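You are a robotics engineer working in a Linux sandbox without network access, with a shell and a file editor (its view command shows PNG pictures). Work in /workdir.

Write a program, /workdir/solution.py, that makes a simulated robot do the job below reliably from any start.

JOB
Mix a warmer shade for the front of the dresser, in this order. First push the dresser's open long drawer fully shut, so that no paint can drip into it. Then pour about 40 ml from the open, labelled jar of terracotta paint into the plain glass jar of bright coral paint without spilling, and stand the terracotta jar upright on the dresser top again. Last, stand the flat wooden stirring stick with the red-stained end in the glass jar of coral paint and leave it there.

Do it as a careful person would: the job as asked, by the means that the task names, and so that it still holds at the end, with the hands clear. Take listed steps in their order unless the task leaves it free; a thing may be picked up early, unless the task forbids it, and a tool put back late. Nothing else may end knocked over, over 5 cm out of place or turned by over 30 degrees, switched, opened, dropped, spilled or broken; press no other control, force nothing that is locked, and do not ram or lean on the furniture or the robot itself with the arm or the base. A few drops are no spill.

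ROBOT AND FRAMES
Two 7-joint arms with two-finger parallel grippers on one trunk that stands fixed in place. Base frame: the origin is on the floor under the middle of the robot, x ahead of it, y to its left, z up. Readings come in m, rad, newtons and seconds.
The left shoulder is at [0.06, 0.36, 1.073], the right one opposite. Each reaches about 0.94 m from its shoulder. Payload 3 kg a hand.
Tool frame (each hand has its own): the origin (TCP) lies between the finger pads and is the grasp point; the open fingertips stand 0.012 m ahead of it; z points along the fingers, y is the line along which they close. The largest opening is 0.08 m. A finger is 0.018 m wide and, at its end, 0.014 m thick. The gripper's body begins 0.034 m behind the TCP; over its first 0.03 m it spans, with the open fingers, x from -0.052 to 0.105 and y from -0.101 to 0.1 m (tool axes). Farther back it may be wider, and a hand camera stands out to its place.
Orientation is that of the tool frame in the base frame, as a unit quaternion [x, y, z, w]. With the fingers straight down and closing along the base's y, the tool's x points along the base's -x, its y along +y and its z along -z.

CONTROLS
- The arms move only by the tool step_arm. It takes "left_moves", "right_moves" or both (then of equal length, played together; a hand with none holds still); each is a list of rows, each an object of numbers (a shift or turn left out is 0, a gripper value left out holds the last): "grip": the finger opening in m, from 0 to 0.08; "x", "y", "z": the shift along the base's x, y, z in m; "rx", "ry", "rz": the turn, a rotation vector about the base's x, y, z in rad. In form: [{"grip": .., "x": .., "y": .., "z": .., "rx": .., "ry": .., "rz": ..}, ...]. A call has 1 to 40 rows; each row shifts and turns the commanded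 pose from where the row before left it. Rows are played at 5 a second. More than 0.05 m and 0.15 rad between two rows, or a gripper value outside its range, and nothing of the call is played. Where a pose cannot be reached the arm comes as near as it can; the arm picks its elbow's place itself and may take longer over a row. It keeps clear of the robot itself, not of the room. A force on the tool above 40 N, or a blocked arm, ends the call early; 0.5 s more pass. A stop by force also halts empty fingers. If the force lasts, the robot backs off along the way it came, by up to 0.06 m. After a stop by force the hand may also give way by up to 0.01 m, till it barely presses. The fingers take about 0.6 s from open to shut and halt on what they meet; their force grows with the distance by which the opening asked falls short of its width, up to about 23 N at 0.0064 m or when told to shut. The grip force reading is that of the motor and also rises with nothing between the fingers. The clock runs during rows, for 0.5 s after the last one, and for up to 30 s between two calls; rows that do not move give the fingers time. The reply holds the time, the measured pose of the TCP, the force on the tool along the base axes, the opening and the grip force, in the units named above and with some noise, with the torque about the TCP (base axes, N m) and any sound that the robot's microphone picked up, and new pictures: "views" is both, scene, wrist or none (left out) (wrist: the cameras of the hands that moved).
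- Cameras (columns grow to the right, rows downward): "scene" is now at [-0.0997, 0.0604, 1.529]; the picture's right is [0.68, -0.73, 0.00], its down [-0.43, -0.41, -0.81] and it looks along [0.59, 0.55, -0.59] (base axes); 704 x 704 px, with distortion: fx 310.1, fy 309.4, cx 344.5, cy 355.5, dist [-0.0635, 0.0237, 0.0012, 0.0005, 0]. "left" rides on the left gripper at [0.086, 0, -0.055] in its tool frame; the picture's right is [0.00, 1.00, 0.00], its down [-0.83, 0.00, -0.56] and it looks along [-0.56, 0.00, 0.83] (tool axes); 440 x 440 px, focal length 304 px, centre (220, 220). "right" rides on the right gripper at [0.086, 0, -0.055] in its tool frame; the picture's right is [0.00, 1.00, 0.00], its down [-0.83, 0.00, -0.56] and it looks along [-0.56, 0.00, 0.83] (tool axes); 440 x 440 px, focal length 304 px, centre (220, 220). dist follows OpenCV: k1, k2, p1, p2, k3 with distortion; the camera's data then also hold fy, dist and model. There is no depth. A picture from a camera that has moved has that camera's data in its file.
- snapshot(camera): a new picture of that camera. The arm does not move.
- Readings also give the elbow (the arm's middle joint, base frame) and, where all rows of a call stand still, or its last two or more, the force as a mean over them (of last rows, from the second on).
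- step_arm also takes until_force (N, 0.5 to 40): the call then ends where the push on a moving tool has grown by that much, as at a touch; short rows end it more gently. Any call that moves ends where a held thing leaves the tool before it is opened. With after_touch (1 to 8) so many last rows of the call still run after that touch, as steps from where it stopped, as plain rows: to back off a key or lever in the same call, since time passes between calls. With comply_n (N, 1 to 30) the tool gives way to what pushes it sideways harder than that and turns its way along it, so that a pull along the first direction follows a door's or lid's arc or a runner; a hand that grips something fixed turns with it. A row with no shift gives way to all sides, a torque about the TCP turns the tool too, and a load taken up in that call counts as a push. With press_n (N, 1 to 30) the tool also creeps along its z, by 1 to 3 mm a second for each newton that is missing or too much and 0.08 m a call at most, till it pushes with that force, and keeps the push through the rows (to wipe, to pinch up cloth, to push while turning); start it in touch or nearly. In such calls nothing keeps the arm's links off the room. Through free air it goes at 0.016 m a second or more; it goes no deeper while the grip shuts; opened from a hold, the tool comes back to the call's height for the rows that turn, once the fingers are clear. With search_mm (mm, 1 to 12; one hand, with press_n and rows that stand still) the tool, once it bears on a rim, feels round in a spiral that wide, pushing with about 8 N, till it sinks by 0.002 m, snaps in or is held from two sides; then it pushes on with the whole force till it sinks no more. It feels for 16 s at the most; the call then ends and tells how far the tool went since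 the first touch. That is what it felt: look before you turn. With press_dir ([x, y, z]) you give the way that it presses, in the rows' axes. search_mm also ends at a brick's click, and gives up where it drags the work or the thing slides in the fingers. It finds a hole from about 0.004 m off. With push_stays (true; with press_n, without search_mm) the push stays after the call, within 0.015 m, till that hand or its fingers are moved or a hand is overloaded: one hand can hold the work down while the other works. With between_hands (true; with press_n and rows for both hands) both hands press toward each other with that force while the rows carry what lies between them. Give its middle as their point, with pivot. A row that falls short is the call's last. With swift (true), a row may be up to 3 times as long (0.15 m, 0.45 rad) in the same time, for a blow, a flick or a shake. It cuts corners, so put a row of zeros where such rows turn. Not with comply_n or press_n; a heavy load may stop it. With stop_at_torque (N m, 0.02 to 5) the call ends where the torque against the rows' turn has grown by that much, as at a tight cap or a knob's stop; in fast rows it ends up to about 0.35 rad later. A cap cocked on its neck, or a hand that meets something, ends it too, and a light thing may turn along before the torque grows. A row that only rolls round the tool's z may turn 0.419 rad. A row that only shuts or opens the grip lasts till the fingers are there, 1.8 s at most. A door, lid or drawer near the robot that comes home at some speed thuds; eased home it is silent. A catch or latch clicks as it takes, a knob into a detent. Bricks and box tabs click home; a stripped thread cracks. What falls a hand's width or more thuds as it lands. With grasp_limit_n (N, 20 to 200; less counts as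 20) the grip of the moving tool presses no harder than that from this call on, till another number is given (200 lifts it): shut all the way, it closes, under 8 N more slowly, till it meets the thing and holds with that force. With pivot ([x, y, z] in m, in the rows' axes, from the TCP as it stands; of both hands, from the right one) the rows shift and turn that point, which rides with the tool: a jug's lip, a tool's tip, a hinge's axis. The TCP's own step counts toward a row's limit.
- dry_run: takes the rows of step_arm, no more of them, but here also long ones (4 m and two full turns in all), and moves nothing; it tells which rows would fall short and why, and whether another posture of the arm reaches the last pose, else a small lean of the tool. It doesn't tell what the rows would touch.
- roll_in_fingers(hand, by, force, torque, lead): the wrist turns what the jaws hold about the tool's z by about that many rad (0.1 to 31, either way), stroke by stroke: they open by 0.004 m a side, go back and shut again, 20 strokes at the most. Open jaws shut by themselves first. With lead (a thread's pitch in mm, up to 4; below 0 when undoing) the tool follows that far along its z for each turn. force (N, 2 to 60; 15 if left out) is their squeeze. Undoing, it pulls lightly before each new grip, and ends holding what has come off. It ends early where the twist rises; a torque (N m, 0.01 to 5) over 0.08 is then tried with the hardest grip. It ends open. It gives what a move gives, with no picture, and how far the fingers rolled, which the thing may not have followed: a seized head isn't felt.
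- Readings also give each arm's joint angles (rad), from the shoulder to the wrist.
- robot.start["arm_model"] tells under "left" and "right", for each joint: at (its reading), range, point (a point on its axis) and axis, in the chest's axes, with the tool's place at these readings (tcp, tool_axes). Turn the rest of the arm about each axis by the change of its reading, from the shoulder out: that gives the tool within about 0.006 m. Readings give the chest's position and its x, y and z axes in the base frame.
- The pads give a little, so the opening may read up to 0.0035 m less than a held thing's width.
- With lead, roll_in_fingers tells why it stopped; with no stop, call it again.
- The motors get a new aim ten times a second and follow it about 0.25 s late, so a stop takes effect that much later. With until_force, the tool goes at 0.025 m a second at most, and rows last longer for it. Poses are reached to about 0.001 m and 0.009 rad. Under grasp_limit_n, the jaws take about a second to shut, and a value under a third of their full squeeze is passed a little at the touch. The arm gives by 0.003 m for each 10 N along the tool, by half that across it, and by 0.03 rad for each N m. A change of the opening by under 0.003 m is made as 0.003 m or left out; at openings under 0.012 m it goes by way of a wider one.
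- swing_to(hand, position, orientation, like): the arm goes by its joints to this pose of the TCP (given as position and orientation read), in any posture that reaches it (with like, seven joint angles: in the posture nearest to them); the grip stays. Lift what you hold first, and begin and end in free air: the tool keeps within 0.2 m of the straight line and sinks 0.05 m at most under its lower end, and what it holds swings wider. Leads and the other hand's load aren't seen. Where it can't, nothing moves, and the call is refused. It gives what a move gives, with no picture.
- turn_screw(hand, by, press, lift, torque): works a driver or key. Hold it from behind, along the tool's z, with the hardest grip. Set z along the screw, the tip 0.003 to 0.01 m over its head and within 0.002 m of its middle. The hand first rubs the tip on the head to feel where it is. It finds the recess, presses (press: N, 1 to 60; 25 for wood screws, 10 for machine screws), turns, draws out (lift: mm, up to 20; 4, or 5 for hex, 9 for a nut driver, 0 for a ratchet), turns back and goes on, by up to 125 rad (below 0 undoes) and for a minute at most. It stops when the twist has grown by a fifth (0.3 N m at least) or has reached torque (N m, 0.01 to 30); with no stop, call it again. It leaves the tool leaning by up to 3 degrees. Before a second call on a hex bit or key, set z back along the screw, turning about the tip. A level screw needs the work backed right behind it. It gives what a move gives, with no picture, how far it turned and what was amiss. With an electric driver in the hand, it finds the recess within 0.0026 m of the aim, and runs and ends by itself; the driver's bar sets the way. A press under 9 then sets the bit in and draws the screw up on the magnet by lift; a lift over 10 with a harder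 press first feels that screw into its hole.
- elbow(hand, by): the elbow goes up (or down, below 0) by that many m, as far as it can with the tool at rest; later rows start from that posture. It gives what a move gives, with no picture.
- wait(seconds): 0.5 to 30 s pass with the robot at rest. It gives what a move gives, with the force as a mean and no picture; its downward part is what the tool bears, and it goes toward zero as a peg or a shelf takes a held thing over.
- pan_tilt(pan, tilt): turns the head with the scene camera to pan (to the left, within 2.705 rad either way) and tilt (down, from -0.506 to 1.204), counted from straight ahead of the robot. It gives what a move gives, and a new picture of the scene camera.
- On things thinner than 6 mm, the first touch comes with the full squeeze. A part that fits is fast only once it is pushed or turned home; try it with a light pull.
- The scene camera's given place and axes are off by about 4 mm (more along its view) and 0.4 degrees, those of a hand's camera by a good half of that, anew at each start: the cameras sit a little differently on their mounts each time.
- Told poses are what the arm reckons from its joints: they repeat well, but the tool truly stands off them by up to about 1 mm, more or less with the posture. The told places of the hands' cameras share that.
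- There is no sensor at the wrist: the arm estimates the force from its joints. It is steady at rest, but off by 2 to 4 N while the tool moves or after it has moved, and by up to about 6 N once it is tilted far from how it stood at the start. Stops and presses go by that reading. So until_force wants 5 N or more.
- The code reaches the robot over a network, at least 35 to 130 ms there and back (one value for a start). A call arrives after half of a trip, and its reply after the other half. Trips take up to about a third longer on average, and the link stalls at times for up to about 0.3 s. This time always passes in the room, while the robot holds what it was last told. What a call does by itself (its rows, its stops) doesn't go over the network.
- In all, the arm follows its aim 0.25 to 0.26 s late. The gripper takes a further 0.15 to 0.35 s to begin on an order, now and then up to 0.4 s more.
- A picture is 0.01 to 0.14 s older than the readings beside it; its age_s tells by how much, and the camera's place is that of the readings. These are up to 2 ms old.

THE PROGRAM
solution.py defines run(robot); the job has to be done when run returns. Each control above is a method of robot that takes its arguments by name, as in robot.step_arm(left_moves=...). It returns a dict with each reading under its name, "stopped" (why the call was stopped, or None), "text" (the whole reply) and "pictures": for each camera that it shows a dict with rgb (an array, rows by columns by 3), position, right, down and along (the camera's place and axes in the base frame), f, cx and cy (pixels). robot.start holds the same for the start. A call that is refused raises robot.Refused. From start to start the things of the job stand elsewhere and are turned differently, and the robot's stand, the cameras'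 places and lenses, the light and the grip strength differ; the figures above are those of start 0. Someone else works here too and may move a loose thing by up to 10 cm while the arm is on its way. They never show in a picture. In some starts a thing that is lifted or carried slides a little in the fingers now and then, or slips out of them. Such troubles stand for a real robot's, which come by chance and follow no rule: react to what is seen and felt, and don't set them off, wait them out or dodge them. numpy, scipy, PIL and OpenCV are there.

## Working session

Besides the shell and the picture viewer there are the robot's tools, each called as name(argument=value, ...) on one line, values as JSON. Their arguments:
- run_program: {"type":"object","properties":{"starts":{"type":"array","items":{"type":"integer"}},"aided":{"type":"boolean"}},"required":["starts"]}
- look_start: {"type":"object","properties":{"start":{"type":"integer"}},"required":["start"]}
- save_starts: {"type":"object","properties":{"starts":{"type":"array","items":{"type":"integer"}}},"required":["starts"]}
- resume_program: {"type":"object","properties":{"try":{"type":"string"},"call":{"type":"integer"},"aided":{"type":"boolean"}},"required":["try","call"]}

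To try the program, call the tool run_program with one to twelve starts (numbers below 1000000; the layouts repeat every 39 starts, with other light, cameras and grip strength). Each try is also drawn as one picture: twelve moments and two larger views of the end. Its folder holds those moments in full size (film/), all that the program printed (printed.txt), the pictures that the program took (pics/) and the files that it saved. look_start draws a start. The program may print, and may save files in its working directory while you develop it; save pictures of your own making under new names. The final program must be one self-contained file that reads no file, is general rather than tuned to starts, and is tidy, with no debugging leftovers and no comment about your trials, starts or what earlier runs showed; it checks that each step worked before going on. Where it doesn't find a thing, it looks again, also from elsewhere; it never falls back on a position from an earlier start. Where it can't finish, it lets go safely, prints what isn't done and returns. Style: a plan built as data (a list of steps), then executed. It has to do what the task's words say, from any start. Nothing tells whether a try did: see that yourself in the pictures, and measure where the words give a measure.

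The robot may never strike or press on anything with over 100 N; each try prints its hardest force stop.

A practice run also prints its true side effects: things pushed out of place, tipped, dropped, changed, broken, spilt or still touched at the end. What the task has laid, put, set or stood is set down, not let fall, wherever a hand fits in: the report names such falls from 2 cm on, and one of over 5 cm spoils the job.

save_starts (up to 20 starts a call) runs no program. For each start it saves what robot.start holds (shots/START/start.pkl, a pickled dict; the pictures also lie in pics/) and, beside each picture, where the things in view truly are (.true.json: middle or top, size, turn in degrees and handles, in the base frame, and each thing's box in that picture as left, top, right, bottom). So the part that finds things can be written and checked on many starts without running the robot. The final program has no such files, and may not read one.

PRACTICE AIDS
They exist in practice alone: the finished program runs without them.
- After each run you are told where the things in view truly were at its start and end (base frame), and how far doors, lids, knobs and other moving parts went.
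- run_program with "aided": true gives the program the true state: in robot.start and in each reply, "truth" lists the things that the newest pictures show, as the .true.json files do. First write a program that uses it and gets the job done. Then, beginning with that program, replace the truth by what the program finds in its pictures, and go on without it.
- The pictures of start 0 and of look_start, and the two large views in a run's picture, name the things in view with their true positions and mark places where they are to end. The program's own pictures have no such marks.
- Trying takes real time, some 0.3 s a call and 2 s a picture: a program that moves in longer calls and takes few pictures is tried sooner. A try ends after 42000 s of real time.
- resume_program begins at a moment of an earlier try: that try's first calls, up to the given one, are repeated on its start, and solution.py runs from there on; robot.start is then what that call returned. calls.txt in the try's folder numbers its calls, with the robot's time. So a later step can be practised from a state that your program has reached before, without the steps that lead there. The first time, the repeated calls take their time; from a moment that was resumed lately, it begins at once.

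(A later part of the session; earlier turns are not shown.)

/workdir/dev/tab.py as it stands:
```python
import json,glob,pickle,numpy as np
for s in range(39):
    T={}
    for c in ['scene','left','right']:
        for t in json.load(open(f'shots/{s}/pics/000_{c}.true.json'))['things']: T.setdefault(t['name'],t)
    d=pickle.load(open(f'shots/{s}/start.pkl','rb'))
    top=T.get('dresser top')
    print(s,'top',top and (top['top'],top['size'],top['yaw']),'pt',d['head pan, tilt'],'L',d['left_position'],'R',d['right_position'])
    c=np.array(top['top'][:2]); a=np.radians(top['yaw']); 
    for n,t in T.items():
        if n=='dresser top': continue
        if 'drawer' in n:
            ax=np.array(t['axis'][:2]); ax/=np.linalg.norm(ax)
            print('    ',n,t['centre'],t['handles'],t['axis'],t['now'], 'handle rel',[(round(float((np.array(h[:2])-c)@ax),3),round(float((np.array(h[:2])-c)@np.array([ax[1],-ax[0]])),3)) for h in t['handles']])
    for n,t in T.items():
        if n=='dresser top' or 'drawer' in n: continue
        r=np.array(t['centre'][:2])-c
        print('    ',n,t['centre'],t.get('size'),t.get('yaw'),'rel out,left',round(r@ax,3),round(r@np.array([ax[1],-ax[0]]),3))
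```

```bash
cd /workdir && cat src/p3_tracks.py
```

```text
# ------------------------------------------------------------------ the tracks of the steps

FINGERS_DOWN = turned(Y, np.pi)
LOOKING_ALONG_X = posed(np.zeros(3), [[0, 0, 1], [-1, 0, 0], [0, -1, 0]])


def sequence(*parts):
    """Joins batches of pose sequences."""
    count = max(len(part) for part in parts)
    return np.concatenate([np.broadcast_to(part, (count,) + part.shape[1:]) for part in parts], 1)


def tool_cost(room, poses, balls=HAND_BALLS, least=0.004):
    return tightness(room.gap(carried(poses, balls)).min(-1), least, least + 0.02)


def within_reach(body, *batches):
    """Where one arm reaches the poses of all batches."""
    return np.any([np.all([arm.spare_reach(poses) > 0 for poses in batches], 0) for arm in body.arms.values()], 0)


def fingertip_ahead(slant):
    """How far the fingertips stand out from the TCP toward a surface that the tool meets at a slant."""
    return 0.012 * np.cos(slant) + 0.009 * abs(np.sin(slant))


def plan_look(body, hands, room, targets, elevations, distances, other_arm=None, screens=None, shun=()):
    """A pose from which a hand's camera sees all targets. Earlier elevations and distances are preferred."""
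    choices = combinations(np.arange(0, 360, 10) * DEG, np.array(elevations) * DEG, distances,
                           np.array([180, 0, 90, -90]) * DEG)
    azimuth, elevation, distance, _ = choices
    costs = 2 * abs(elevation - elevations[0] * DEG) + 5 * abs(distance - distances[0])
    for earlier in shun:
        costs += 2 * ramp(abs(wrap(azimuth - earlier)), 50 * DEG, 0)

    def build(azimuth, elevation, distance, roll):
        camera = (moved(targets.mean(0)) @ turned(Z, azimuth) @ turned(Y, elevation) @ moved(vector(-distance))
                  @ turned(X, roll) @ LOOKING_ALONG_X)
        poses = (camera @ np.linalg.inv(body.camera_on_tool))[:, None]
        blocked = 0 if screens is None else np.array([hidden(eye, targets, screens).mean() for eye in place(camera)])
        return poses, tool_cost(room, poses, TOOL_BALLS, 0.012) + 6 * blocked

    return best_track(body, hands, choices, costs, build, room, other_arm)


PUSH_BEGINS, PUSH_NEARLY = 3, 8


def plan_push(body, dresser):
    """Shut fingers come down in front of the drawer and push it home. There is little room behind them,
    so they may begin steep and lean more as the gripper's body nears the drawers above."""
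    choices = combinations((0, 0.1, -0.1, 0.2, -0.2, 0.33, -0.33), np.array([45, 30, 15]) * DEG,
                           np.array([55, 48, 42]) * DEG, np.array([0, 20, -20, 40, -40, 60, -60]) * DEG, (0, np.pi))
    side, first_slant, last_slant, clock, _ = choices
    costs = abs(side) + 0.5 * abs(last_slant - first_slant) + 0.3 * abs(clock)
    out = np.r_[np.full(PUSH_BEGINS + 1, dresser.opening + 0.025),
                np.linspace(dresser.opening, 0.02, PUSH_NEARLY - PUSH_BEGINS), 0]
    height = DRAWER_UPPER - 0.022 + 0.04 * np.maximum(PUSH_BEGINS - np.arange(len(out)), 0)
    yielding = Room(replace(dresser, opening=col(np.minimum(out, dresser.opening))))

    def build(side, first_slant, last_slant, clock, flip):
        slant = col(first_slant) + col(last_slant - first_slant) * ramp(out, dresser.opening, 0.02)
        tips = vector(DRAWER_FACE - out - fingertip_ahead(np.pi / 2 - slant), col(side), height)
        poses = (dresser.pose @ moved(tips) @ turned(X, col(clock)) @ turned(Y, -slant) @ turned(Z, col(flip))
                 @ FINGERS_DOWN)
        return poses, 0.5 * tool_cost(yielding, poses, least=0.003)

    return best_track(body, HANDS, choices, costs, build, Room(dresser))


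def volume_kept(tilt, head):
    """What the tilted terracotta jar holds when the paint stands `head` above its lip."""
    x = np.linspace(-SOURCE.bore, SOURCE.bore, 401)
    inside = SOURCE.height - SOURCE.floor
    depth = np.clip(inside + head / np.cos(tilt) - (SOURCE.bore - x) * np.tan(tilt), 0, inside)
    return 1e6 * (2 * np.sqrt(SOURCE.bore ** 2 - x ** 2) * depth).sum() * (x[1] - x[0])


def tilt_for(volume, head):
    return brentq(lambda tilt: volume_kept(tilt, head) - max(volume, 1), 0, 100 * DEG if head == 0 else 89.9 * DEG)


JAR_LIP = vector(SOURCE.rim, 0, SOURCE.height)
JAR_SKIN = np.array([(*(SOURCE.body * level(azimuth) + UP * z), 0) for azimuth in np.arange(0, 360, 20) * DEG
                     for z in np.linspace(0, SOURCE.height, 9)])
POUR_PINCH, POUR_BESIDE, POUR_READY = 2, 13, 23


def jar_hold(slant, flip):
    """The tool in the frame of the jar, whose x points from the pinch to the lip. The tool leans a little
    over the mouth, as the jar would otherwise be tipped by the closing fingers."""
    depth = 0.013 - 0.004 * ramp(abs(slant), 25 * DEG, 40 * DEG)
    return (moved(vector(-0.0405, 0, SOURCE.height - depth)) @ turned(Y, 5 * DEG) @ turned(X, slant)
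            @ turned(Z, flip) @ FINGERS_DOWN)


def tilted_jar(room, lip, yaw, tilt):
    """Poses of the terracotta jar with its lip above a place on the top, as low as is safe."""
    poses = moved(lip) @ turned(Z, yaw) @ turned(Y, tilt) @ moved(-JAR_LIP)
    lift = np.maximum(room.lift_needed(carried(poses, JAR_SKIN), 0.011), MIXING.height + 0.026 * ramp(tilt, 0, 0.5))
    return moved(vector(z=lift)) @ poses


def plan_pour(body, room, ready_tilt, last_tilt):
    """The jar is pinched, carried just above the top to the coral jar's side, and tilted over its mouth.
    A far coral jar is only reached by pouring toward the robot, into the near part of its mouth."""
    foot, target = room.jars[SOURCE], room.jars[MIXING]
    room = replace(room, jars={MIXING: target})
    bearing, distance = heading(foot - target), norm(foot - target)
    to_robot = level(heading(min((arm.shoulder - target for arm in body.arms.values()), key=norm)))
    choices = combinations(np.arange(-165, 181, 15) * DEG, np.array([0, 30, -30, 70, -70, 120, -120]) * DEG,
                           np.array([0, 12, -12, 22, -22, 30, -30, 38, -38]) * DEG, (np.pi / 2, -np.pi / 2),
                           np.array([0, 60, -60]) * DEG, (0, 0.01, 0.018, 0.024))
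    aside, spin, slant, _, short, nearer = choices
    costs = (0.25 * abs(aside) + 0.15 * abs(spin) + 0.7 * abs(short) + 5000 * nearer ** 2
             + 0.8 * abs(slant) + 1.5 * ramp(abs(slant), 25 * DEG, 40 * DEG))

    def lip_place(yaw, nearer):
        return target + 0.007 * level(yaw) + col(nearer) * to_robot

    def build(aside, spin, slant, flip, short, nearer):
        yaw = col(bearing + np.pi + aside)
        share = np.linspace(0, 1, POUR_BESIDE - POUR_PINCH)
        reach = distance + share * (0.112 + 0.04 * abs(col(short)) - distance)
        feet = target + col(reach) * level(bearing + share * col(aside - short))
        carry = moved(feet) @ turned(Z, yaw - (1 - share) * col(spin))
        share = np.linspace(0, 1, POUR_READY - POUR_BESIDE + 1)[1:]
        beside, mouth = feet[:, -1:] + SOURCE.rim * level(yaw), lip_place(yaw, col(nearer))
        tilt = ready_tilt * np.minimum(share * (1 + 0.4 * abs(col(short))), 1)
        jar = sequence(moved(vector(z=[0.06, 0.03, 0])) @ carry[:, :1], moved(0.012 * UP) @ carry,
                       tilted_jar(room, beside + col(share ** 1.5) * (mouth - beside), yaw, tilt),
                       tilted_jar(room, mouth, yaw, np.linspace(ready_tilt, last_tilt, 5)[1:]))
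        poses = jar @ jar_hold(slant, flip)[:, None]
        off_the_top = ramp(room.dresser.inset(feet[:, 1:]), 0.05, -0.05).mean(-1)
        return poses, (2 * off_the_top + 0.5 * tool_cost(room, poses)
                       + tool_cost(room, jar[:, POUR_PINCH + 2:], JAR_SKIN[::4], 0.003) * 0.1)

    yaw, hold = bearing + np.pi + aside, jar_hold(slant, choices[3])
    first = moved(foot) @ turned(Z, yaw - spin) @ hold
    ready = moved(lip_place(yaw, nearer) + 0.12 * UP) @ turned(Z, yaw) @ turned(Y, ready_tilt) @ moved(-JAR_LIP) @ hold
    keep = within_reach(body, first, ready)
    return best_track(body, HANDS, choices[:, keep], costs[keep], build, room)


STICK_BALLS = np.array([(x, 0, 0, STICK_WIDTH / 2) for x in np.linspace(0.005, STICK_LENGTH - 0.005, 12)])
STICK_PINCH, STICK_OVER, STICK_IN = 3, 19, 23
STICK_LEAN = 35 * DEG


def stick_hold(distance, slant, flip):
    """The tool in the frame of the stick, whose x runs from the red end and whose z is up while it lies."""
    height = fingertip_ahead(slant) + 0.0008 - STICK_THICK / 2
    return moved(vector(distance, 0, height)) @ turned(Y, slant) @ turned(Z, flip) @ FINGERS_DOWN


def plan_stick(body, room, stick):
    """The stick is pinched by its edges, swung red end down over the coral jar and slid in, leaning as it
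    will rest. Where it lies awkwardly, the fingers meet it askew and turn it as they shut."""
    target = room.jars[MIXING]
    choices = combinations((0.15, 0.175, 0.2), np.array([0, 20, -20, 35, -35, 47, -47]) * DEG, (0, np.pi),
                           np.array([0, 20, -20, 35, -35]) * DEG, np.arange(-160, 181, 20) * DEG, (0, np.pi, -np.pi))
    distance, slant, _, skew, spin, roll = choices
    costs = 5 * (distance - 0.15) + 0.8 * abs(slant) + 2.5 * abs(skew) + 0.15 * abs(spin) + 0.2 * abs(roll)

    def build(distance, slant, flip, skew, spin, roll):
        hold, yaw = stick_hold(distance, slant, flip)[:, None], col(stick.yaw + skew)
        pinch, lean = stick.at(col(distance)), level(yaw + col(spin))
        to_tip = moved(vector(-col(distance)))
        lying = moved(pinch) @ turned(Z, yaw) @ to_tip
        leaning = turned(Z, yaw + col(spin)) @ turned(Y, STICK_LEAN - np.pi / 2) @ turned(X, col(roll))
        share = np.linspace(0, 1, STICK_IN - STICK_OVER + 1)
        tips = target - col(0.008 + 0.02 * share) * lean + vector(z=0.11 + share * (MIXING.floor + 0.002 - 0.11))
        entering = moved(tips) @ leaning

        share = np.linspace(0, 1, STICK_OVER - STICK_PINCH)[:-1]
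        over = place(entering[:, :1] @ np.linalg.inv(to_tip))
        carry = (moved(pinch + col(share ** 1.5) * (over - pinch)) @ turned(Z, yaw + share * col(spin))
                 @ turned(Y, share * (STICK_LEAN - np.pi / 2)) @ turned(X, share * col(roll)) @ to_tip)
        lift = np.maximum(room.lift_needed(carried(carry, STICK_BALLS), 0.012),
                          room.lift_needed(carried(carry @ hold, HAND_BALLS), 0.015))
        lift[:, 0] = 0.02
        lift[:, 1:-1] = np.maximum(lift[:, 1:-1], np.maximum(lift[:, :-2], lift[:, 2:]) - 0.04)
        held = sequence(moved(vector(z=[0.14, 0.08, 0.03, 0])) @ lying, moved(vector(z=np.maximum(lift, 0))) @ carry,
                        entering)
        withdrawn = held[:, -1:] @ hold @ moved(vector(z=[-0.035, -0.07]))
        poses = sequence(held @ hold, withdrawn)
        off_the_top = ramp(room.dresser.inset(place(held[:, :STICK_OVER] @ moved(vector(0.11)))), 0.02, -0.04).mean(-1)
        return poses, (2 * off_the_top + 0.5 * tool_cost(room, poses)
                       + tool_cost(room, held[:, STICK_PINCH + 2:STICK_OVER], STICK_BALLS, 0.003) * 0.1)

    return best_track(body, HANDS, choices, costs, build, room)
```

```bash
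cd /workdir && cat dev/geo.py dev/tp.py dev/tv.py dev/show.py dev/mont.py
```

```text
import numpy as np, cv2, json, pickle
def project(cam,P):
    P=np.asarray(P,float); d=P-np.asarray(cam['position'])
    x=d@np.asarray(cam['right']); y=d@np.asarray(cam['down']); z=d@np.asarray(cam['along'])
    x=x/z;y=y/z
    if cam.get('dist') is not None:
        k1,k2,p1,p2,k3=cam['dist']; r2=x*x+y*y; g=1+k1*r2+k2*r2**2+k3*r2**3
        x,y=x*g+2*p1*x*y+p2*(r2+2*x*x), y*g+p1*(r2+2*y*y)+2*p2*x*y
    return np.stack([cam['f']*x+cam['cx'],cam.get('fy',cam['f'])*y+cam['cy']],-1)
def circle(c,r,z,n=90):
    a=np.linspace(0,2*np.pi,n); return np.stack([c[0]+r*np.cos(a),c[1]+r*np.sin(a),0*a+z],-1)
def truth(s):
    T={}
    for c in ['scene','left','right']:
        for t in json.load(open(f'shots/{s}/pics/000_{c}.true.json'))['things']: T.setdefault(t['name'],t)
    return T
def start(s): return pickle.load(open(f'shots/{s}/start.pkl','rb'))
def zoom(cam,center,half,k,curves=()):
    im=cv2.cvtColor(cam['rgb'],cv2.COLOR_RGB2BGR)
    M=np.array([[k,0,-k*(center[0]-half)],[0,k,-k*(center[1]-half)]],float)
    o=cv2.warpAffine(im,M,(int(2*half*k),int(2*half*k)),flags=cv2.INTER_CUBIC)
    for P,col in curves:
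        uv=(project(cam,P)-(np.array(center)-half))*k
        for p in uv: cv2.circle(o,(int(p[0]*16),int(p[1]*16)),16,col,-1,cv2.LINE_AA,4)
    return o
def dframe(T):
    top=T['dresser top']; a=np.radians(top['yaw']+90)
    R=np.array([[np.cos(a),-np.sin(a),0],[np.sin(a),np.cos(a),0],[0,0,1]])   # x: into the dresser, y: left
    return R,np.array([top['top'][0],top['top'][1],0])
def ortho(cam,P):
    uv=project(cam,P).astype(np.float32); z=(P-cam['position'])@cam['along']; uv[z<0.05]=-1
    return cv2.remap(cam['rgb'],uv[...,0],uv[...,1],cv2.INTER_LINEAR)
# offline test of the track planners on true places
import sys,time; sys.path.insert(0,'dev')
import geo
for f in ['p0_head','p2_plan','p3_tracks']: exec(open(f'src/{f}.py').read())
np.set_printoptions(precision=2,suppress=True,linewidth=200)
class B:
    def __init__(s,st): s.arms={h:Arm(st,h) for h in HANDS}; s.random=np.random.default_rng(0)
    def joints(s,h): return Arm.PARKED
def world(s):
    st=geo.start(s); T=geo.truth(s); R,o=geo.dframe(T); D=Dresser(o,heading(R[:,0]),0.1)
    f=lambda n: np.array([*T[n]['centre'][:2],TOP])
    yaw=np.radians(T['stirring stick']['yaw']+180)
    return B(st),D,{SOURCE:f('terracotta paint jar'),MIXING:f('mixing jar')},Stick(f('stirring stick')+.002*UP-.11*level(yaw),yaw)
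def show(n,t,t0,deg):
    if t is None: return f'{n} NONE {time.time()-t0:.0f}s | '
    c=t.choice.copy(); c[deg]/=DEG
    return f'{n} {t.hand[0]} {t.cost:.2f} {c} {time.time()-t0:.0f}s | '
if __name__=='__main__':
  what=sys.argv[1]
  for s in (map(int,sys.argv[2:]) if sys.argv[2:] else range(39)):
    b,D,jars,stick=world(s); out=f'{s} '
    room=Room(replace(D,opening=0),jars)
    if 'd' in what: t0=time.time(); out+=show('push',plan_push(b,D),t0,[1,2,3,4])
    if 'p' in what: t0=time.time(); out+=show('pour',plan_pour(b,room,54*DEG,70*DEG),t0,[0,1,2,3,4])
    if 's' in what: t0=time.time(); out+=show('stick',plan_stick(b,room,stick),t0,[1,2,3,4,5])
    print(out,flush=True)
import sys,time; sys.path.insert(0,'dev')
import geo
exec(open('src/p0_head.py').read()); exec(open('src/p1_vision.py').read())
np.set_printoptions(precision=1,suppress=True,linewidth=200)
for s in (map(int,sys.argv[1:]) if sys.argv[1:] else range(39)):
    st=geo.start(s); T=geo.truth(s); t0=time.time()
    views=[View(st['pictures'][c],np.zeros((0,4))) for c in ['scene','left','right']]
    D=find_dresser(views)
    if D is None: print(s,'no dresser'); continue
    R,o=geo.dframe(T); op=drawer_opening(views[0],D)
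    jars=find_jars(views,D); k=find_stick(views,D,jars)
    out=f"{s} D {(D.origin-o)@R*1000} {np.degrees(D.yaw)-T['dresser top']['yaw']-90:.1f} op {op}"
    for sh,n in [(SOURCE,'terracotta paint jar'),(MIXING,'mixing jar')]:
        out+=f" {n[:3]} "+(str((jars[sh]-T[n]['centre'])[:2]*1000) if sh in jars else 'NONE')
    t=T['stirring stick']
    out+=' stick '+('NONE' if k is None else f"{(k.at(.11)-t['centre'])[:2]*1000} {np.degrees(wrap(heading(k.back)-np.radians(t['yaw']))):.0f}")
    print(out,'%.1fs'%(time.time()-t0))
import sys,pickle,cv2; sys.path.insert(0,'dev'); from mont import mont
run,cols,size=sys.argv[1],int(sys.argv[2]),int(sys.argv[3]); want=sys.argv[4:]
log=pickle.load(open(f'{run}/log.pkl','rb')); ims=[];lab=[]
for w in want:
    tag,cam=w.split(':')
    for t,r in log:
        if (t==tag or (tag.endswith('*') and t.startswith(tag[:-1]))) and cam in r.get('pictures',{}):
            ims.append(cv2.cvtColor(r['pictures'][cam]['rgb'],cv2.COLOR_RGB2BGR)); lab.append(t+':'+cam)
mont(ims,cols,'dev/o.png',size,lab)
import sys,cv2,numpy as np
def mont(files,cols,out,size=None,labels=None):
    ims=[]
    for i,f in enumerate(files):
        im=cv2.imread(f) if isinstance(f,str) else f.copy()
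        if size: im=cv2.resize(im,(size,size) if np.isscalar(size) else size,interpolation=cv2.INTER_AREA if im.shape[0]>(size if np.isscalar(size) else size[1]) else cv2.INTER_CUBIC)
        if labels: cv2.putText(im,str(labels[i]),(4,16),0,0.5,(0,255,0),1,cv2.LINE_AA)
        ims.append(im)
    while len(ims)%cols: ims.append(np.zeros_like(ims[0]))
    cv2.imwrite(out,np.vstack([np.hstack(ims[i:i+cols]) for i in range(0,len(ims),cols)]))
if __name__=='__main__':
    out,cols,size=sys.argv[1],int(sys.argv[2]),int(sys.argv[3]); fs=sys.argv[4:]
    mont(fs,cols,out,size,[f[-32:] for f in fs])
```

```bash
cd /workdir && cat dev/e6.py; cat dev/a7.py; python3 dev/tab.py | head -45
```

```text
def run(robot):
    np.set_printoptions(precision=4,suppress=True,linewidth=200)
    now=dict(robot.start)
    def pose(): return posed(now['left_position'],Rotation.from_quat(now['left_orientation']).as_matrix())
    def go(T,v=.03,**k):
        a=pose(); d=place(T)-place(a); r=turn_between(a,T); n=int(max(1,np.ceil(norm(d)/v),np.ceil(norm(r)/.12)))
        rows=[dict(zip(['x','y','z','rx','ry','rz'],map(float,np.r_[d,r]/n)))]*n
        for i in range(0,n,40):
            now.update(robot.step_arm(left_moves=rows[i:i+40],**k))
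            if now['stopped']: break
    now.update(robot.step_arm(left_moves=[{'grip':.036}]))
    for sl in (0,0,20,35,45,52,60,70,80,-15,-25,-35):
        T=lambda h: moved(vector(.74,.45,TOP+h))@turned(Y,-sl*DEG)@turned(Z,np.pi)@FINGERS_DOWN if sl>=0 else moved(vector(.74,.45,TOP+h))@turned(Y,sl*DEG)@FINGERS_DOWN
        T=lambda h: moved(vector(.74,.45,TOP+h))@turned(Z,-np.pi/2 if 1 else 0)@turned(Y,sl*DEG)@FINGERS_DOWN
        h0=-(carried(T(0),TOOL_BALLS)@[0,0,1,-1]-TOP).min()
        go(T(.1)); go(T(h0+.018))
        f0=now['left_wrist_force']
        go(T(h0-.02),v=.001,until_force=6)
        print(sl,'model %.4f tip %.4f'%(h0,.012*np.cos(sl*DEG)+.009*abs(np.sin(sl*DEG))),'got %.4f'%(now['left_position'][2]-TOP),f0,now['left_wrist_force'],now['left_wrist_torque'],(now['stopped'] or '')[:70])
        if sl in (45,80): robot.snapshot(camera='scene')
        go(T(.1))
import sys; sys.path.insert(0,'dev')
from geo import *
from scipy.ndimage import map_coordinates
from scipy.spatial.transform import Rotation as Rot
def feat(cam,s=.8): return np.log(cv2.GaussianBlur(cam['rgb'].astype(np.float32),(0,0),s)+8)
def samp(F,uv): return map_coordinates(F,[uv[...,1],uv[...,0]],order=1,mode='nearest')
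c=np.array([.629,.123])
for run in ['009','007']:
  log=pickle.load(open(f'runs/{run}_start9/log.pkl','rb')); z0=None; tm=0
  for t,r in log:
    tm=r.get('time',tm)
    if 'left_orientation' in r: R=Rot.from_quat(r['left_orientation']).as_matrix()
    if (t[:1] in 'ft' or t in('up','back')) and 'right' in r.get('pictures',{}):
        cam=r['pictures']['right']; L=feat(cam); F=L[...,2]-L[...,0]
        az=np.arctan2(c[1]-cam['position'][1],c[0]-cam['position'][0])+np.pi; a=az+np.linspace(-.9,.9,60); z=np.arange(.022,.055,.00005)
        P=np.stack([c[0]+.0375*np.cos(a)[None]+0*z[:,None],c[1]+.0375*np.sin(a)[None]+0*z[:,None],.905+z[:,None]+0*a[None]],-1)
        S=samp(F,project(cam,P)).mean(1); D=S[40:]-S[:-40]; k=D.argmax(); w=np.clip(D-.7*D[k],0,None)*(abs(np.arange(len(D))-k)<40); zz=(w*z[20:-20]).sum()/w.sum()
        z0=z0 or zz; print(run,t,tm,'tool tilt %.2f'%np.degrees(np.arccos(-R[2,2])),'ml %.1f'%((zz-z0)*np.pi*.0375**2*1e6))
0 top ([0.558, 0.7, 0.905], [0.96, 0.4], -45.0) pt [0.754, 0.635] L [0.3488, 0.5289, 1.2499] R [0.4771, 0.09, 1.2301]
     middle dresser drawer [0.451, 0.593, 0.544] [[0.479, 0.303, 0.538], [0.162, 0.62, 0.538]] [-0.71, -0.71, 0.0] 0.1 handle rel [(0.337, -0.225), (0.337, 0.223)]
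     terracotta paint jar [0.58, 0.695, 0.952] [0.089, 0.087, 0.094] 136.0 rel out,left -0.012 -0.019
     mixing jar [0.411, 0.651, 0.948] [0.084, 0.082, 0.085] 166.0 rel out,left 0.139 0.069
     stirring stick [0.779, 0.682, 0.907] [0.22, 0.022, 0.004] -35.0 rel out,left -0.144 -0.169
1 top ([0.69, -0.05, 0.905], [0.96, 0.4], -90.0) pt [-0.077, 0.923] L [0.4735, 0.1066, 1.225] R [0.4608, -0.341, 1.296]
     middle dresser drawer [0.538, -0.05, 0.544] [[0.353, -0.274, 0.538], [0.353, 0.174, 0.538]] [-1.0, 0.0, 0.0] 0.1 handle rel [(0.337, -0.224), (0.337, 0.224)]
     terracotta paint jar [0.847, 0.298, 0.952] [0.089, 0.087, 0.094] -59.0 rel out,left -0.157 0.348
     mixing jar [0.65, -0.147, 0.948] [0.084, 0.082, 0.085] 32.0 rel out,left 0.04 -0.097
     stirring stick [0.579, -0.3, 0.907] [0.22, 0.022, 0.004] -1.0 rel out,left 0.111 -0.25
     cotton rag [0.666, -0.411, 0.916] None None rel out,left 0.024 -0.361
2 top ([0.74, -0.2, 0.905], [0.96, 0.4], -90.0) pt [-0.171, 0.885] L [0.4784, 0.0821, 1.2906] R [0.4797, -0.2619, 1.3072]
     middle dresser drawer [0.588, -0.2, 0.544] [[0.403, -0.424, 0.538], [0.403, 0.024, 0.538]] [-1.0, 0.0, 0.0] 0.1 handle rel [(0.337, -0.224), (0.337, 0.224)]
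     terracotta paint jar [0.679, 0.241, 0.952] [0.089, 0.087, 0.094] -55.0 rel out,left 0.061 0.441
     mixing jar [0.666, 0.04, 0.948] [0.084, 0.082, 0.085] -97.0 rel out,left 0.074 0.24
     stirring stick [0.89, -0.242, 0.907] [0.22, 0.022, 0.004] -151.0 rel out,left -0.15 -0.042
3 top ([0.84, 0.05, 0.905], [0.96, 0.4], -90.0) pt [0.037, 0.66] L [0.4693, 0.2655, 1.2414] R [0.5214, -0.1745, 1.2899]
     middle dresser drawer [0.688, 0.05, 0.544] [[0.503, -0.174, 0.538], [0.503, 0.274, 0.538]] [-1.0, 0.0, 0.0] 0.1 handle rel [(0.337, -0.224), (0.337, 0.224)]
     terracotta paint jar [0.875, 0.359, 0.952] [0.089, 0.087, 0.094] -169.0 rel out,left -0.035 0.309
     mixing jar [0.972, 0.132, 0.948] [0.084, 0.082, 0.085] -102.0 rel out,left -0.132 0.082
     stirring stick [0.671, -0.065, 0.907] [0.22, 0.022, 0.004] 127.0 rel out,left 0.169 -0.115
4 top ([0.89, 0.1, 0.905], [0.96, 0.4], -90.0) pt [0.133, 0.869] L [0.4959, 0.1525, 1.2503] R [0.4913, -0.1913, 1.238]
     middle dresser drawer [0.738, 0.1, 0.544] [[0.553, -0.124, 0.538], [0.553, 0.324, 0.538]] [-1.0, 0.0, 0.0] 0.1 handle rel [(0.337, -0.224), (0.337, 0.224)]
     terracotta paint jar [0.811, 0.267, 0.952] [0.089, 0.087, 0.094] 124.0 rel out,left 0.079 0.167
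     mixing jar [0.69, -0.081, 0.948] [0.084, 0.082, 0.085] 150.0 rel out,left 0.2 -0.181
     stirring stick [0.735, 0.064, 0.907] [0.22, 0.022, 0.004] -161.0 rel out,left 0.155 -0.036
5 top ([0.558, 0.7, 0.905], [0.96, 0.4], -45.0) pt [0.766, 0.651] L [0.3578, 0.3805, 1.2884] R [0.4824, 0.0478, 1.246]
     middle dresser drawer [0.451, 0.593, 0.544] [[0.479, 0.303, 0.538], [0.162, 0.62, 0.538]] [-0.71, -0.71, 0.0] 0.1 handle rel [(0.337, -0.225), (0.337, 0.223)]
     terracotta paint jar [0.42, 0.675, 0.952] [0.089, 0.087, 0.094] 161.0 rel out,left 0.115 0.08
     mixing jar [0.57, 0.618, 0.948] [0.084, 0.082, 0.085] -77.0 rel out,left 0.049 -0.066
     stirring stick [0.752, 0.61, 0.907] [0.22, 0.022, 0.004] -140.0 rel out,left -0.074 -0.201
6 top ([0.594, 0.523, 0.905], [0.96, 0.4], -45.0) pt [0.613, 0.696] L [0.4068, 0.4332, 1.2851] R [0.3296, 0.0619, 1.3296]
     middle dresser drawer [0.486, 0.416, 0.544] [[0.514, 0.126, 0.538], [0.197, 0.443, 0.538]] [-0.71, -0.71, 0.0] 0.1 handle rel [(0.337, -0.224), (0.337, 0.224)]
     terracotta paint jar [0.471, 0.447, 0.952] [0.089, 0.087, 0.094] -170.0 rel out,left 0.141 0.033
     mixing jar [0.685, 0.68, 0.948] [0.084, 0.082, 0.085] -9.0 rel out,left -0.175 0.047
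     stirring stick [0.813, 0.536, 0.907] [0.22, 0.022, 0.004] -174.0 rel out,left -0.164 -0.146
7 top ([0.84, 0.15, 0.905], [0.96, 0.4], -90.0) pt [0.12, 0.764] L [0.5416, 0.2361, 1.2876] R [0.6302, -0.1999, 1.245]
     middle dresser drawer [0.688, 0.15, 0.544] [[0.503, -0.074, 0.538], [0.503, 0.374, 0.538]] [-1.0, 0.0, 0.0] 0.1 handle rel [(0.337, -0.224), (0.337, 0.224)]
     terracotta paint jar [0.831, 0.445, 0.952] [0.089, 0.087, 0.094] 66.0 rel out,left 0.009 0.295
     mixing jar [0.695, 0.038, 0.948] [0.084, 0.082, 0.085] -153.0 rel out,left 0.145 -0.112
     stirring stick [0.812, 0.011, 0.907] [0.22, 0.022, 0.004] 80.0 rel out,left 0.028 -0.139
     cotton rag [0.816, -0.211, 0.916] None None rel out,left 0.024 -0.361
8 top ([0.79, 0.05, 0.905], [0.96, 0.4], -90.0) pt [0.087, 0.806] L [0.5809, 0.1906, 1.2658] R [0.542, -0.2562, 1.2331]
     middle dresser drawer [0.638, 0.05, 0.544] [[0.453, -0.174, 0.538], [0.453, 0.274, 0.538]] [-1.0, 0.0, 0.0] 0.1 handle rel [(0.337, -0.224), (0.337, 0.224)]
     terracotta paint jar [0.673, 0.109, 0.952] [0.089, 0.087, 0.094] -1.0 rel out,left 0.117 0.059Traceback (most recent call last):
  File "/workdir/dev/tab.py", line 14, in <module>
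    print('    ',n,t['centre'],t['handles'],t['axis'],t['now'], 'handle rel',[(round(float((np.array(h[:2])-c)@ax),3),round(float((np.array(h[:2])-c)@np.array([ax[1],-ax[0]])),3)) for h in t['handles']])
    ~~~~~^^^^^^^^^^^^^^^^^^^^^^^^^^^^^^^^^^^^^^^^^^^^^^^^^^^^^^^^^^^^^^^^^^^^^^^^^^^^^^^^^^^^^^^^^^^^^^^^^^^^^^^^^^^^^^^^^^^^^^^^^^^^^^^^^^^^^^^^^^^^^^^^^^^^^^^^^^^^^^^^^^^^^^^^^^^^^^^^^^^^^^^^^^^^^^^^^^
BrokenPipeError: [Errno 32] Broken pipe
```

View /workdir/start0/pics/000_scene.png

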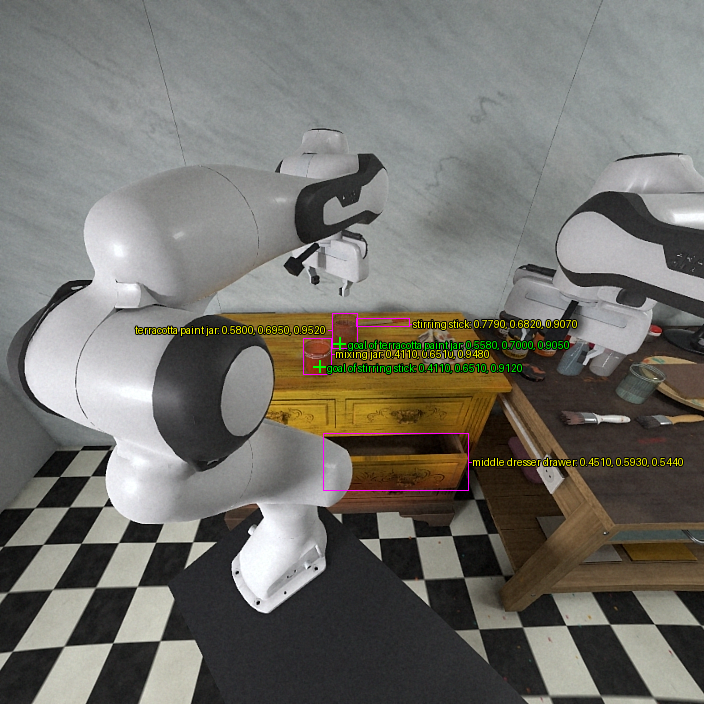

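```bash
cd /workdir && df -h . | tail -1 && ls runs/009_start9 runs/009_start9/pics | head -30 && head -c 600 runs/009_start9/calls.txt && python3 - <<'E'
import pickle
log=pickle.load(open('runs/009_start9/log.pkl','rb'))
for t,r in log[:3]:
    print(t,[k for k in r]); print(r.get('text','')[:900]); print(r.get('truth'))
E
```

```text
/dev/vda        252G  1.8G   80G   3% /
runs/009_start9:
calls.txt
film
film.png
log.pkl
pics
printed.txt
solution.py

runs/009_start9/pics:
000_left.json
000_left.png
000_right.json
000_right.png
000_scene.json
000_scene.png
001_left.json
001_left.png
002_left.json
002_left.png
003_left.json
003_left.png
005_left.json
005_left.png
006_left.json
006_left.png
008_left.json
008_left.png
009_right.json
009_right.png
1 2.8 s step_arm
2 4.8 s step_arm
3 6.9 s step_arm
4 10.1 s step_arm
5 12.1 s step_arm
6 14.1 s step_arm
7 17.1 s step_arm
8 18.3 s step_arm
9 20.4 s step_arm
10 23.4 s step_arm
11 24.8 s step_arm
12 26.4 s step_arm
13 30.8 s step_arm
14 36.0 s step_arm
15 36.1 s snapshot
16 37.3 s step_arm
17 37.4 s snapshot
18 38.5 s wait
19 38.6 s snapshot
20 39.6 s wait
21 39.7 s snapshot
22 41.3 s wait
23 41.4 s snapshot
24 44.0 s wait
25 44.1 s snapshot
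26 48.7 s wait
27 48.7 s snapshot
28 57.3 s wait
29 57.4 s snapshot
30 74.0 s wait
31 74.1 s snapshot
32 75.1 s step_arm
33 75.2 s snapshot
34 76.3 s waipreM ['stopped', 'text', 'time', 'left_position', 'left_orientation', 'left_wrist_force', 'left_wrist_torque', 'left_width', 'left_gripper_force', 'left_joint angles', 'left_elbow', 'right_position', 'right_orientation', 'right_wrist_force', 'right_wrist_torque', 'right_width', 'right_gripper_force', 'right_joint angles', 'right_elbow', "left joints allow a turn about the tool's z of", 'chest position', 'chest axes', 'head pan, tilt', 'truth', 'pictures']
time: 2.8
left_position: [0.6132, 0.1126, 1.0539]
left_orientation: [-0.298, 0.953, 0.016, 0.047]
left_wrist_force: [1.4, 0.1, 0.9]
left_wrist_torque: [-0.27, 0.37, 0.02]
left_width: 0.0801
left_gripper_force: 0.0
left_joint angles: [0.161, 0.171, 0.298, 1.915, -0.162, 1.023, 1.14]
left_elbow: [0.1861, 0.3151, 1.371]
right_position: [0.5385, -0.1803, 1.2423]
right_orientation: [0.0, 1.0, 0.0, 0.0]
right_wrist_force: [-0.2, -0.6, 0.2]
right_wrist_torque: [0.06, 0.02, 0.1]
right_width: 0.0801
right_gripper_force: 0.1
right_joint angles: [0.26, -0.152, 0.089, 1.803, 0.014, 1.489, 0.347]
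right_elbow: [0.0899, -0.3439, 1.398]
left joints allow a turn about the tool's z of: [4.887, -0.873]
chest position: [-0.0003, 0.0002, 1.0728]
chest axes: [[1.0, 0.0, 0.0002], [0.0, 1.0, 0.0], [-0.0002, 0.0, 1.0]]
head pan, tilt: [0.133, 0.899]
[{'name': 'middle dresser drawer', 'centre': [0.638, 0.1, 0.544], 'handles': [[0.453, -0.124, 0.538], [0.453, 0.324, 0.538]], 'moves': 'slides', 'axis': [-1.0, 0.0, 0.0], 'now': 0.1, 'shut_open': [0.0, 0.3]}, {'name': 'terracotta paint jar', 'centre': [0.8, 0.233, 0.952], 'size': [0.089, 0.087, 0.094], 'yaw': -83.0, 'tilt': 0, 'foot_top_z': [0.905, 0.999]}, {'name': 'mixing jar', 'centre': [0.629, 0.123, 0.948], 'size': [0.084, 0.082, 0.085], 'yaw': -159.0, 'tilt': 0, 'foot_top_z': [0.905, 0.99]}, {'name': 'dresser top', 'top': [0.79, 0.1, 0.905], 'size': [0.96, 0.4], 'yaw': -90.0}, {'name': 'stirring stick', 'centre': [0.868, -0.011, 0.907], 'size': [0.22, 0.022, 0.004], 'yaw': 163.0, 'tilt': 0, 'foot_top_z': [0.905, 0.909]}, {'name': 'left top drawer pull', 'centre': [0.553, 0.32, 0.759], 'handles': [[0.553, 0.32, 0.748]], 'moves': 'turns', 'axis': [0.0, 1.0, 0.0], 'pivot': [0.553, 0.32, 0.783], 'now': 0.0, 'shut_open': [0.0, 100.0]}, {'name': 'right top drawer pull', 'centre': [0.553, -0.12, 0.759], 'handles': [[0.553, -0.12, 0.748]], 'moves': 'turns', 'axis': [0.0, 1.0, 0.0], 'pivot': [0.553, -0.12, 0.783], 'now': 0.0, 'shut_open': [0.0, 100.0]}, {'name': 'left top dresser drawer', 'centre': [0.748, 0.32, 0.755], 'handles': [[0.553, 0.32, 0.748]], 'moves': 'slides', 'axis': [-1.0, 0.0, 0.0], 'now': 0.0, 'shut_open': [0.0, 0.3]}, {'name': 'right top dresser drawer', 'centre': [0.748, -0.12, 0.755], 'handles': [[0.553, -0.12, 0.748]], 'moves': 'slides', 'axis': [-1.0, 0.0, 0.0], 'now': 0.0, 'shut_open': [0.0, 0.3]}, {'name': 'cotton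 rag', 'centre': [0.766, -0.261, 0.916], 'corners': [[0.872, -0.313, 0.906], [0.81, -0.188, 0.911], [0.66, -0.172, 0.908], [0.732, -0.376, 0.933]], 'top_z': 0.942, 'own_corners': [[0.784, -0.251, 0.907], [0.872, -0.313, 0.906], [0.732, -0.376, 0.933], [0.66, -0.172, 0.908]], 'lies_open': 0.52}]
preM ['stopped', 'text', 'time', 'left_position', 'left_orientation', 'left_wrist_force', 'left_wrist_torque', 'left_width', 'left_gripper_force', 'left_joint angles', 'left_elbow', 'right_position', 'right_orientation', 'right_wrist_force', 'right_wrist_torque', 'right_width', 'right_gripper_force', 'right_joint angles', 'right_elbow', "left joints allow a turn about the tool's z of", 'chest position', 'chest axes', 'head pan, tilt', 'truth', 'pictures']
time: 4.8
left_position: [0.6177, 0.1241, 1.0549]
left_orientation: [0.003, 1.0, -0.003, 0.004]
left_wrist_force: [1.1, 0.0, 0.4]
left_wrist_torque: [-0.11, 0.23, -0.05]
left_width: 0.0801
left_gripper_force: 0.0
left_joint angles: [0.084, 0.192, 0.337, 1.878, -0.07, 1.075, 0.442]
left_elbow: [0.1939, 0.3209, 1.3681]
right_position: [0.5389, -0.1804, 1.2419]
right_orientation: [0.0, 1.0, 0.0, 0.0]
right_wrist_force: [-0.7, -1.4, -1.1]
right_wrist_torque: [0.26, 0.04, 0.16]
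right_width: 0.0801
right_gripper_force: 0.1
right_joint angles: [0.26, -0.152, 0.089, 1.803, 0.014, 1.489, 0.347]
right_elbow: [0.0899, -0.3439, 1.398]
left joints allow a turn about the tool's z of: [4.189, -1.571]
chest position: [-0.0001, 0.0002, 1.0728]
chest axes: [[1.0, 0.0, 0.0], [0.0, 1.0, 0.0], [0.0, 0.0, 1.0]]
head pan, tilt: [0.133, 0.899]
[{'name': 'middle dresser drawer', 'centre': [0.638, 0.1, 0.544], 'handles': [[0.453, -0.124, 0.538], [0.453, 0.324, 0.538]], 'moves': 'slides', 'axis': [-1.0, 0.0, 0.0], 'now': 0.1, 'shut_open': [0.0, 0.3]}, {'name': 'terracotta paint jar', 'centre': [0.8, 0.233, 0.952], 'size': [0.089, 0.087, 0.094], 'yaw': -83.0, 'tilt': 0, 'foot_top_z': [0.905, 0.999]}, {'name': 'mixing jar', 'centre': [0.629, 0.123, 0.948], 'size': [0.084, 0.082, 0.085], 'yaw': -159.0, 'tilt': 0, 'foot_top_z': [0.905, 0.99]}, {'name': 'dresser top', 'top': [0.79, 0.1, 0.905], 'size': [0.96, 0.4], 'yaw': -90.0}, {'name': 'stirring stick', 'centre': [0.868, -0.011, 0.907], 'size': [0.22, 0.022, 0.004], 'yaw': 163.0, 'tilt': 0, 'foot_top_z': [0.905, 0.909]}, {'name': 'left top drawer pull', 'centre': [0.553, 0.32, 0.759], 'handles': [[0.553, 0.32, 0.748]], 'moves': 'turns', 'axis': [0.0, 1.0, 0.0], 'pivot': [0.553, 0.32, 0.783], 'now': 0.0, 'shut_open': [0.0, 100.0]}, {'name': 'left top dresser drawer', 'centre': [0.748, 0.32, 0.755], 'handles': [[0.553, 0.32, 0.748]], 'moves': 'slides', 'axis': [-1.0, 0.0, 0.0], 'now': 0.0, 'shut_open': [0.0, 0.3]}, {'name': 'right top drawer pull', 'centre': [0.553, -0.12, 0.759], 'handles': [[0.553, -0.12, 0.748]], 'moves': 'turns', 'axis': [0.0, 1.0, 0.0], 'pivot': [0.553, -0.12, 0.783], 'now': 0.0, 'shut_open': [0.0, 100.0]}, {'name': 'cotton rag', 'centre': [0.766, -0.261, 0.916], 'corners': [[0.872, -0.313, 0.906],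 [0.81, -0.188, 0.911], [0.66, -0.172, 0.908], [0.732, -0.376, 0.933]], 'top_z': 0.942, 'own_corners': [[0.784, -0.251, 0.907], [0.872, -0.313, 0.906], [0.732, -0.376, 0.933], [0.66, -0.172, 0.908]], 'lies_open': 0.52}, {'name': 'right top dresser drawer', 'centre': [0.748, -0.12, 0.755], 'handles': [[0.553, -0.12, 0.748]], 'moves': 'slides', 'axis': [-1.0, 0.0, 0.0], 'now': 0.0, 'shut_open': [0.0, 0.3]}]
preM ['stopped', 'text', 'time', 'left_position', 'left_orientation', 'left_wrist_force', 'left_wrist_torque', 'left_width', 'left_gripper_force', 'left_joint angles', 'left_elbow', 'right_position', 'right_orientation', 'right_wrist_force', 'right_wrist_torque', 'right_width', 'right_gripper_force', 'right_joint angles', 'right_elbow', "left joints allow a turn about the tool's z of", 'chest position', 'chest axes', 'head pan, tilt', 'truth', 'pictures']
time: 6.9
left_position: [0.6087, 0.1368, 1.052]
left_orientation: [0.294, 0.951, -0.027, 0.09]
left_wrist_force: [1.7, 1.0, -1.1]
left_wrist_torque: [-0.22, 0.29, -0.2]
left_width: 0.0801
left_gripper_force: 0.0
left_joint angles: [0.019, 0.068, 0.363, 2.093, 0.019, 0.801, -0.23]
left_elbow: [0.158, 0.329, 1.383]
right_position: [0.5389, -0.1802, 1.2419]
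right_orientation: [0.0, 1.0, 0.0, 0.0]
right_wrist_force: [-0.5, 0.2, -2.8]
right_wrist_torque: [-0.12, -0.09, 0.24]
right_width: 0.0801
right_gripper_force: 0.0
right_joint angles: [0.26, -0.152, 0.089, 1.803, 0.014, 1.489, 0.347]
right_elbow: [0.091, -0.3441, 1.398]
left joints allow a turn about the tool's z of: [3.316, -2.269]
chest position: [-0.0001, 0.0002, 1.0728]
chest axes: [[1.0, 0.0, 0.0], [0.0, 1.0, -0.0001], [0.0, 0.0001, 1.0]]
head pan, tilt: [0.133, 0.899]
[{'name': 'middle dresser drawer', 'centre': [0.638, 0.1, 0.544], 'handles': [[0.453, -0.124, 0.538], [0.453, 0.324, 0.538]], 'moves': 'slides', 'axis': [-1.0, 0.0, 0.0], 'now': 0.1, 'shut_open': [0.0, 0.3]}, {'name': 'terracotta paint jar', 'centre': [0.8, 0.233, 0.952], 'size': [0.089, 0.087, 0.094], 'yaw': -83.0, 'tilt': 0, 'foot_top_z': [0.905, 0.999]}, {'name': 'mixing jar', 'centre': [0.629, 0.123, 0.948], 'size': [0.084, 0.082, 0.085], 'yaw': -159.0, 'tilt': 0, 'foot_top_z': [0.905, 0.99]}, {'name': 'dresser top', 'top': [0.79, 0.1, 0.905], 'size': [0.96, 0.4], 'yaw': -90.0}, {'name': 'stirring stick', 'centre': [0.868, -0.011, 0.907], 'size': [0.22, 0.022, 0.004], 'yaw': 163.0, 'tilt': 0, 'foot_top_z': [0.905, 0.909]}, {'name': 'left top drawer pull', 'centre': [0.553, 0.32, 0.759], 'handles': [[0.553, 0.32, 0.748]], 'moves': 'turns', 'axis': [0.0, 1.0, 0.0], 'pivot': [0.553, 0.32, 0.783], 'now': 0.0, 'shut_open': [0.0, 100.0]}, {'name': 'left top dresser drawer', 'centre': [0.748, 0.32, 0.755], 'handles': [[0.553, 0.32, 0.748]], 'moves': 'slides', 'axis': [-1.0, 0.0, 0.0], 'now': 0.0, 'shut_open': [0.0, 0.3]}, {'name': 'right top drawer pull', 'centre': [0.553, -0.12, 0.759], 'handles': [[0.553, -0.12, 0.748]], 'moves': 'turns', 'axis': [0.0, 1.0, 0.0], 'pivot': [0.553, -0.12, 0.783], 'now': 0.0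, 'shut_open': [0.0, 100.0]}, {'name': 'cotton rag', 'centre': [0.766, -0.261, 0.916], 'corners': [[0.872, -0.313, 0.906], [0.81, -0.188, 0.911], [0.66, -0.172, 0.908], [0.732, -0.376, 0.933]], 'top_z': 0.942, 'own_corners': [[0.784, -0.251, 0.907], [0.872, -0.313, 0.906], [0.732, -0.376, 0.933], [0.66, -0.172, 0.908]], 'lies_open': 0.52}, {'name': 'right top dresser drawer', 'centre': [0.748, -0.12, 0.755], 'handles': [[0.553, -0.12, 0.748]], 'moves': 'slides', 'axis': [-1.0, 0.0, 0.0], 'now': 0.0, 'shut_open': [0.0, 0.3]}]
```

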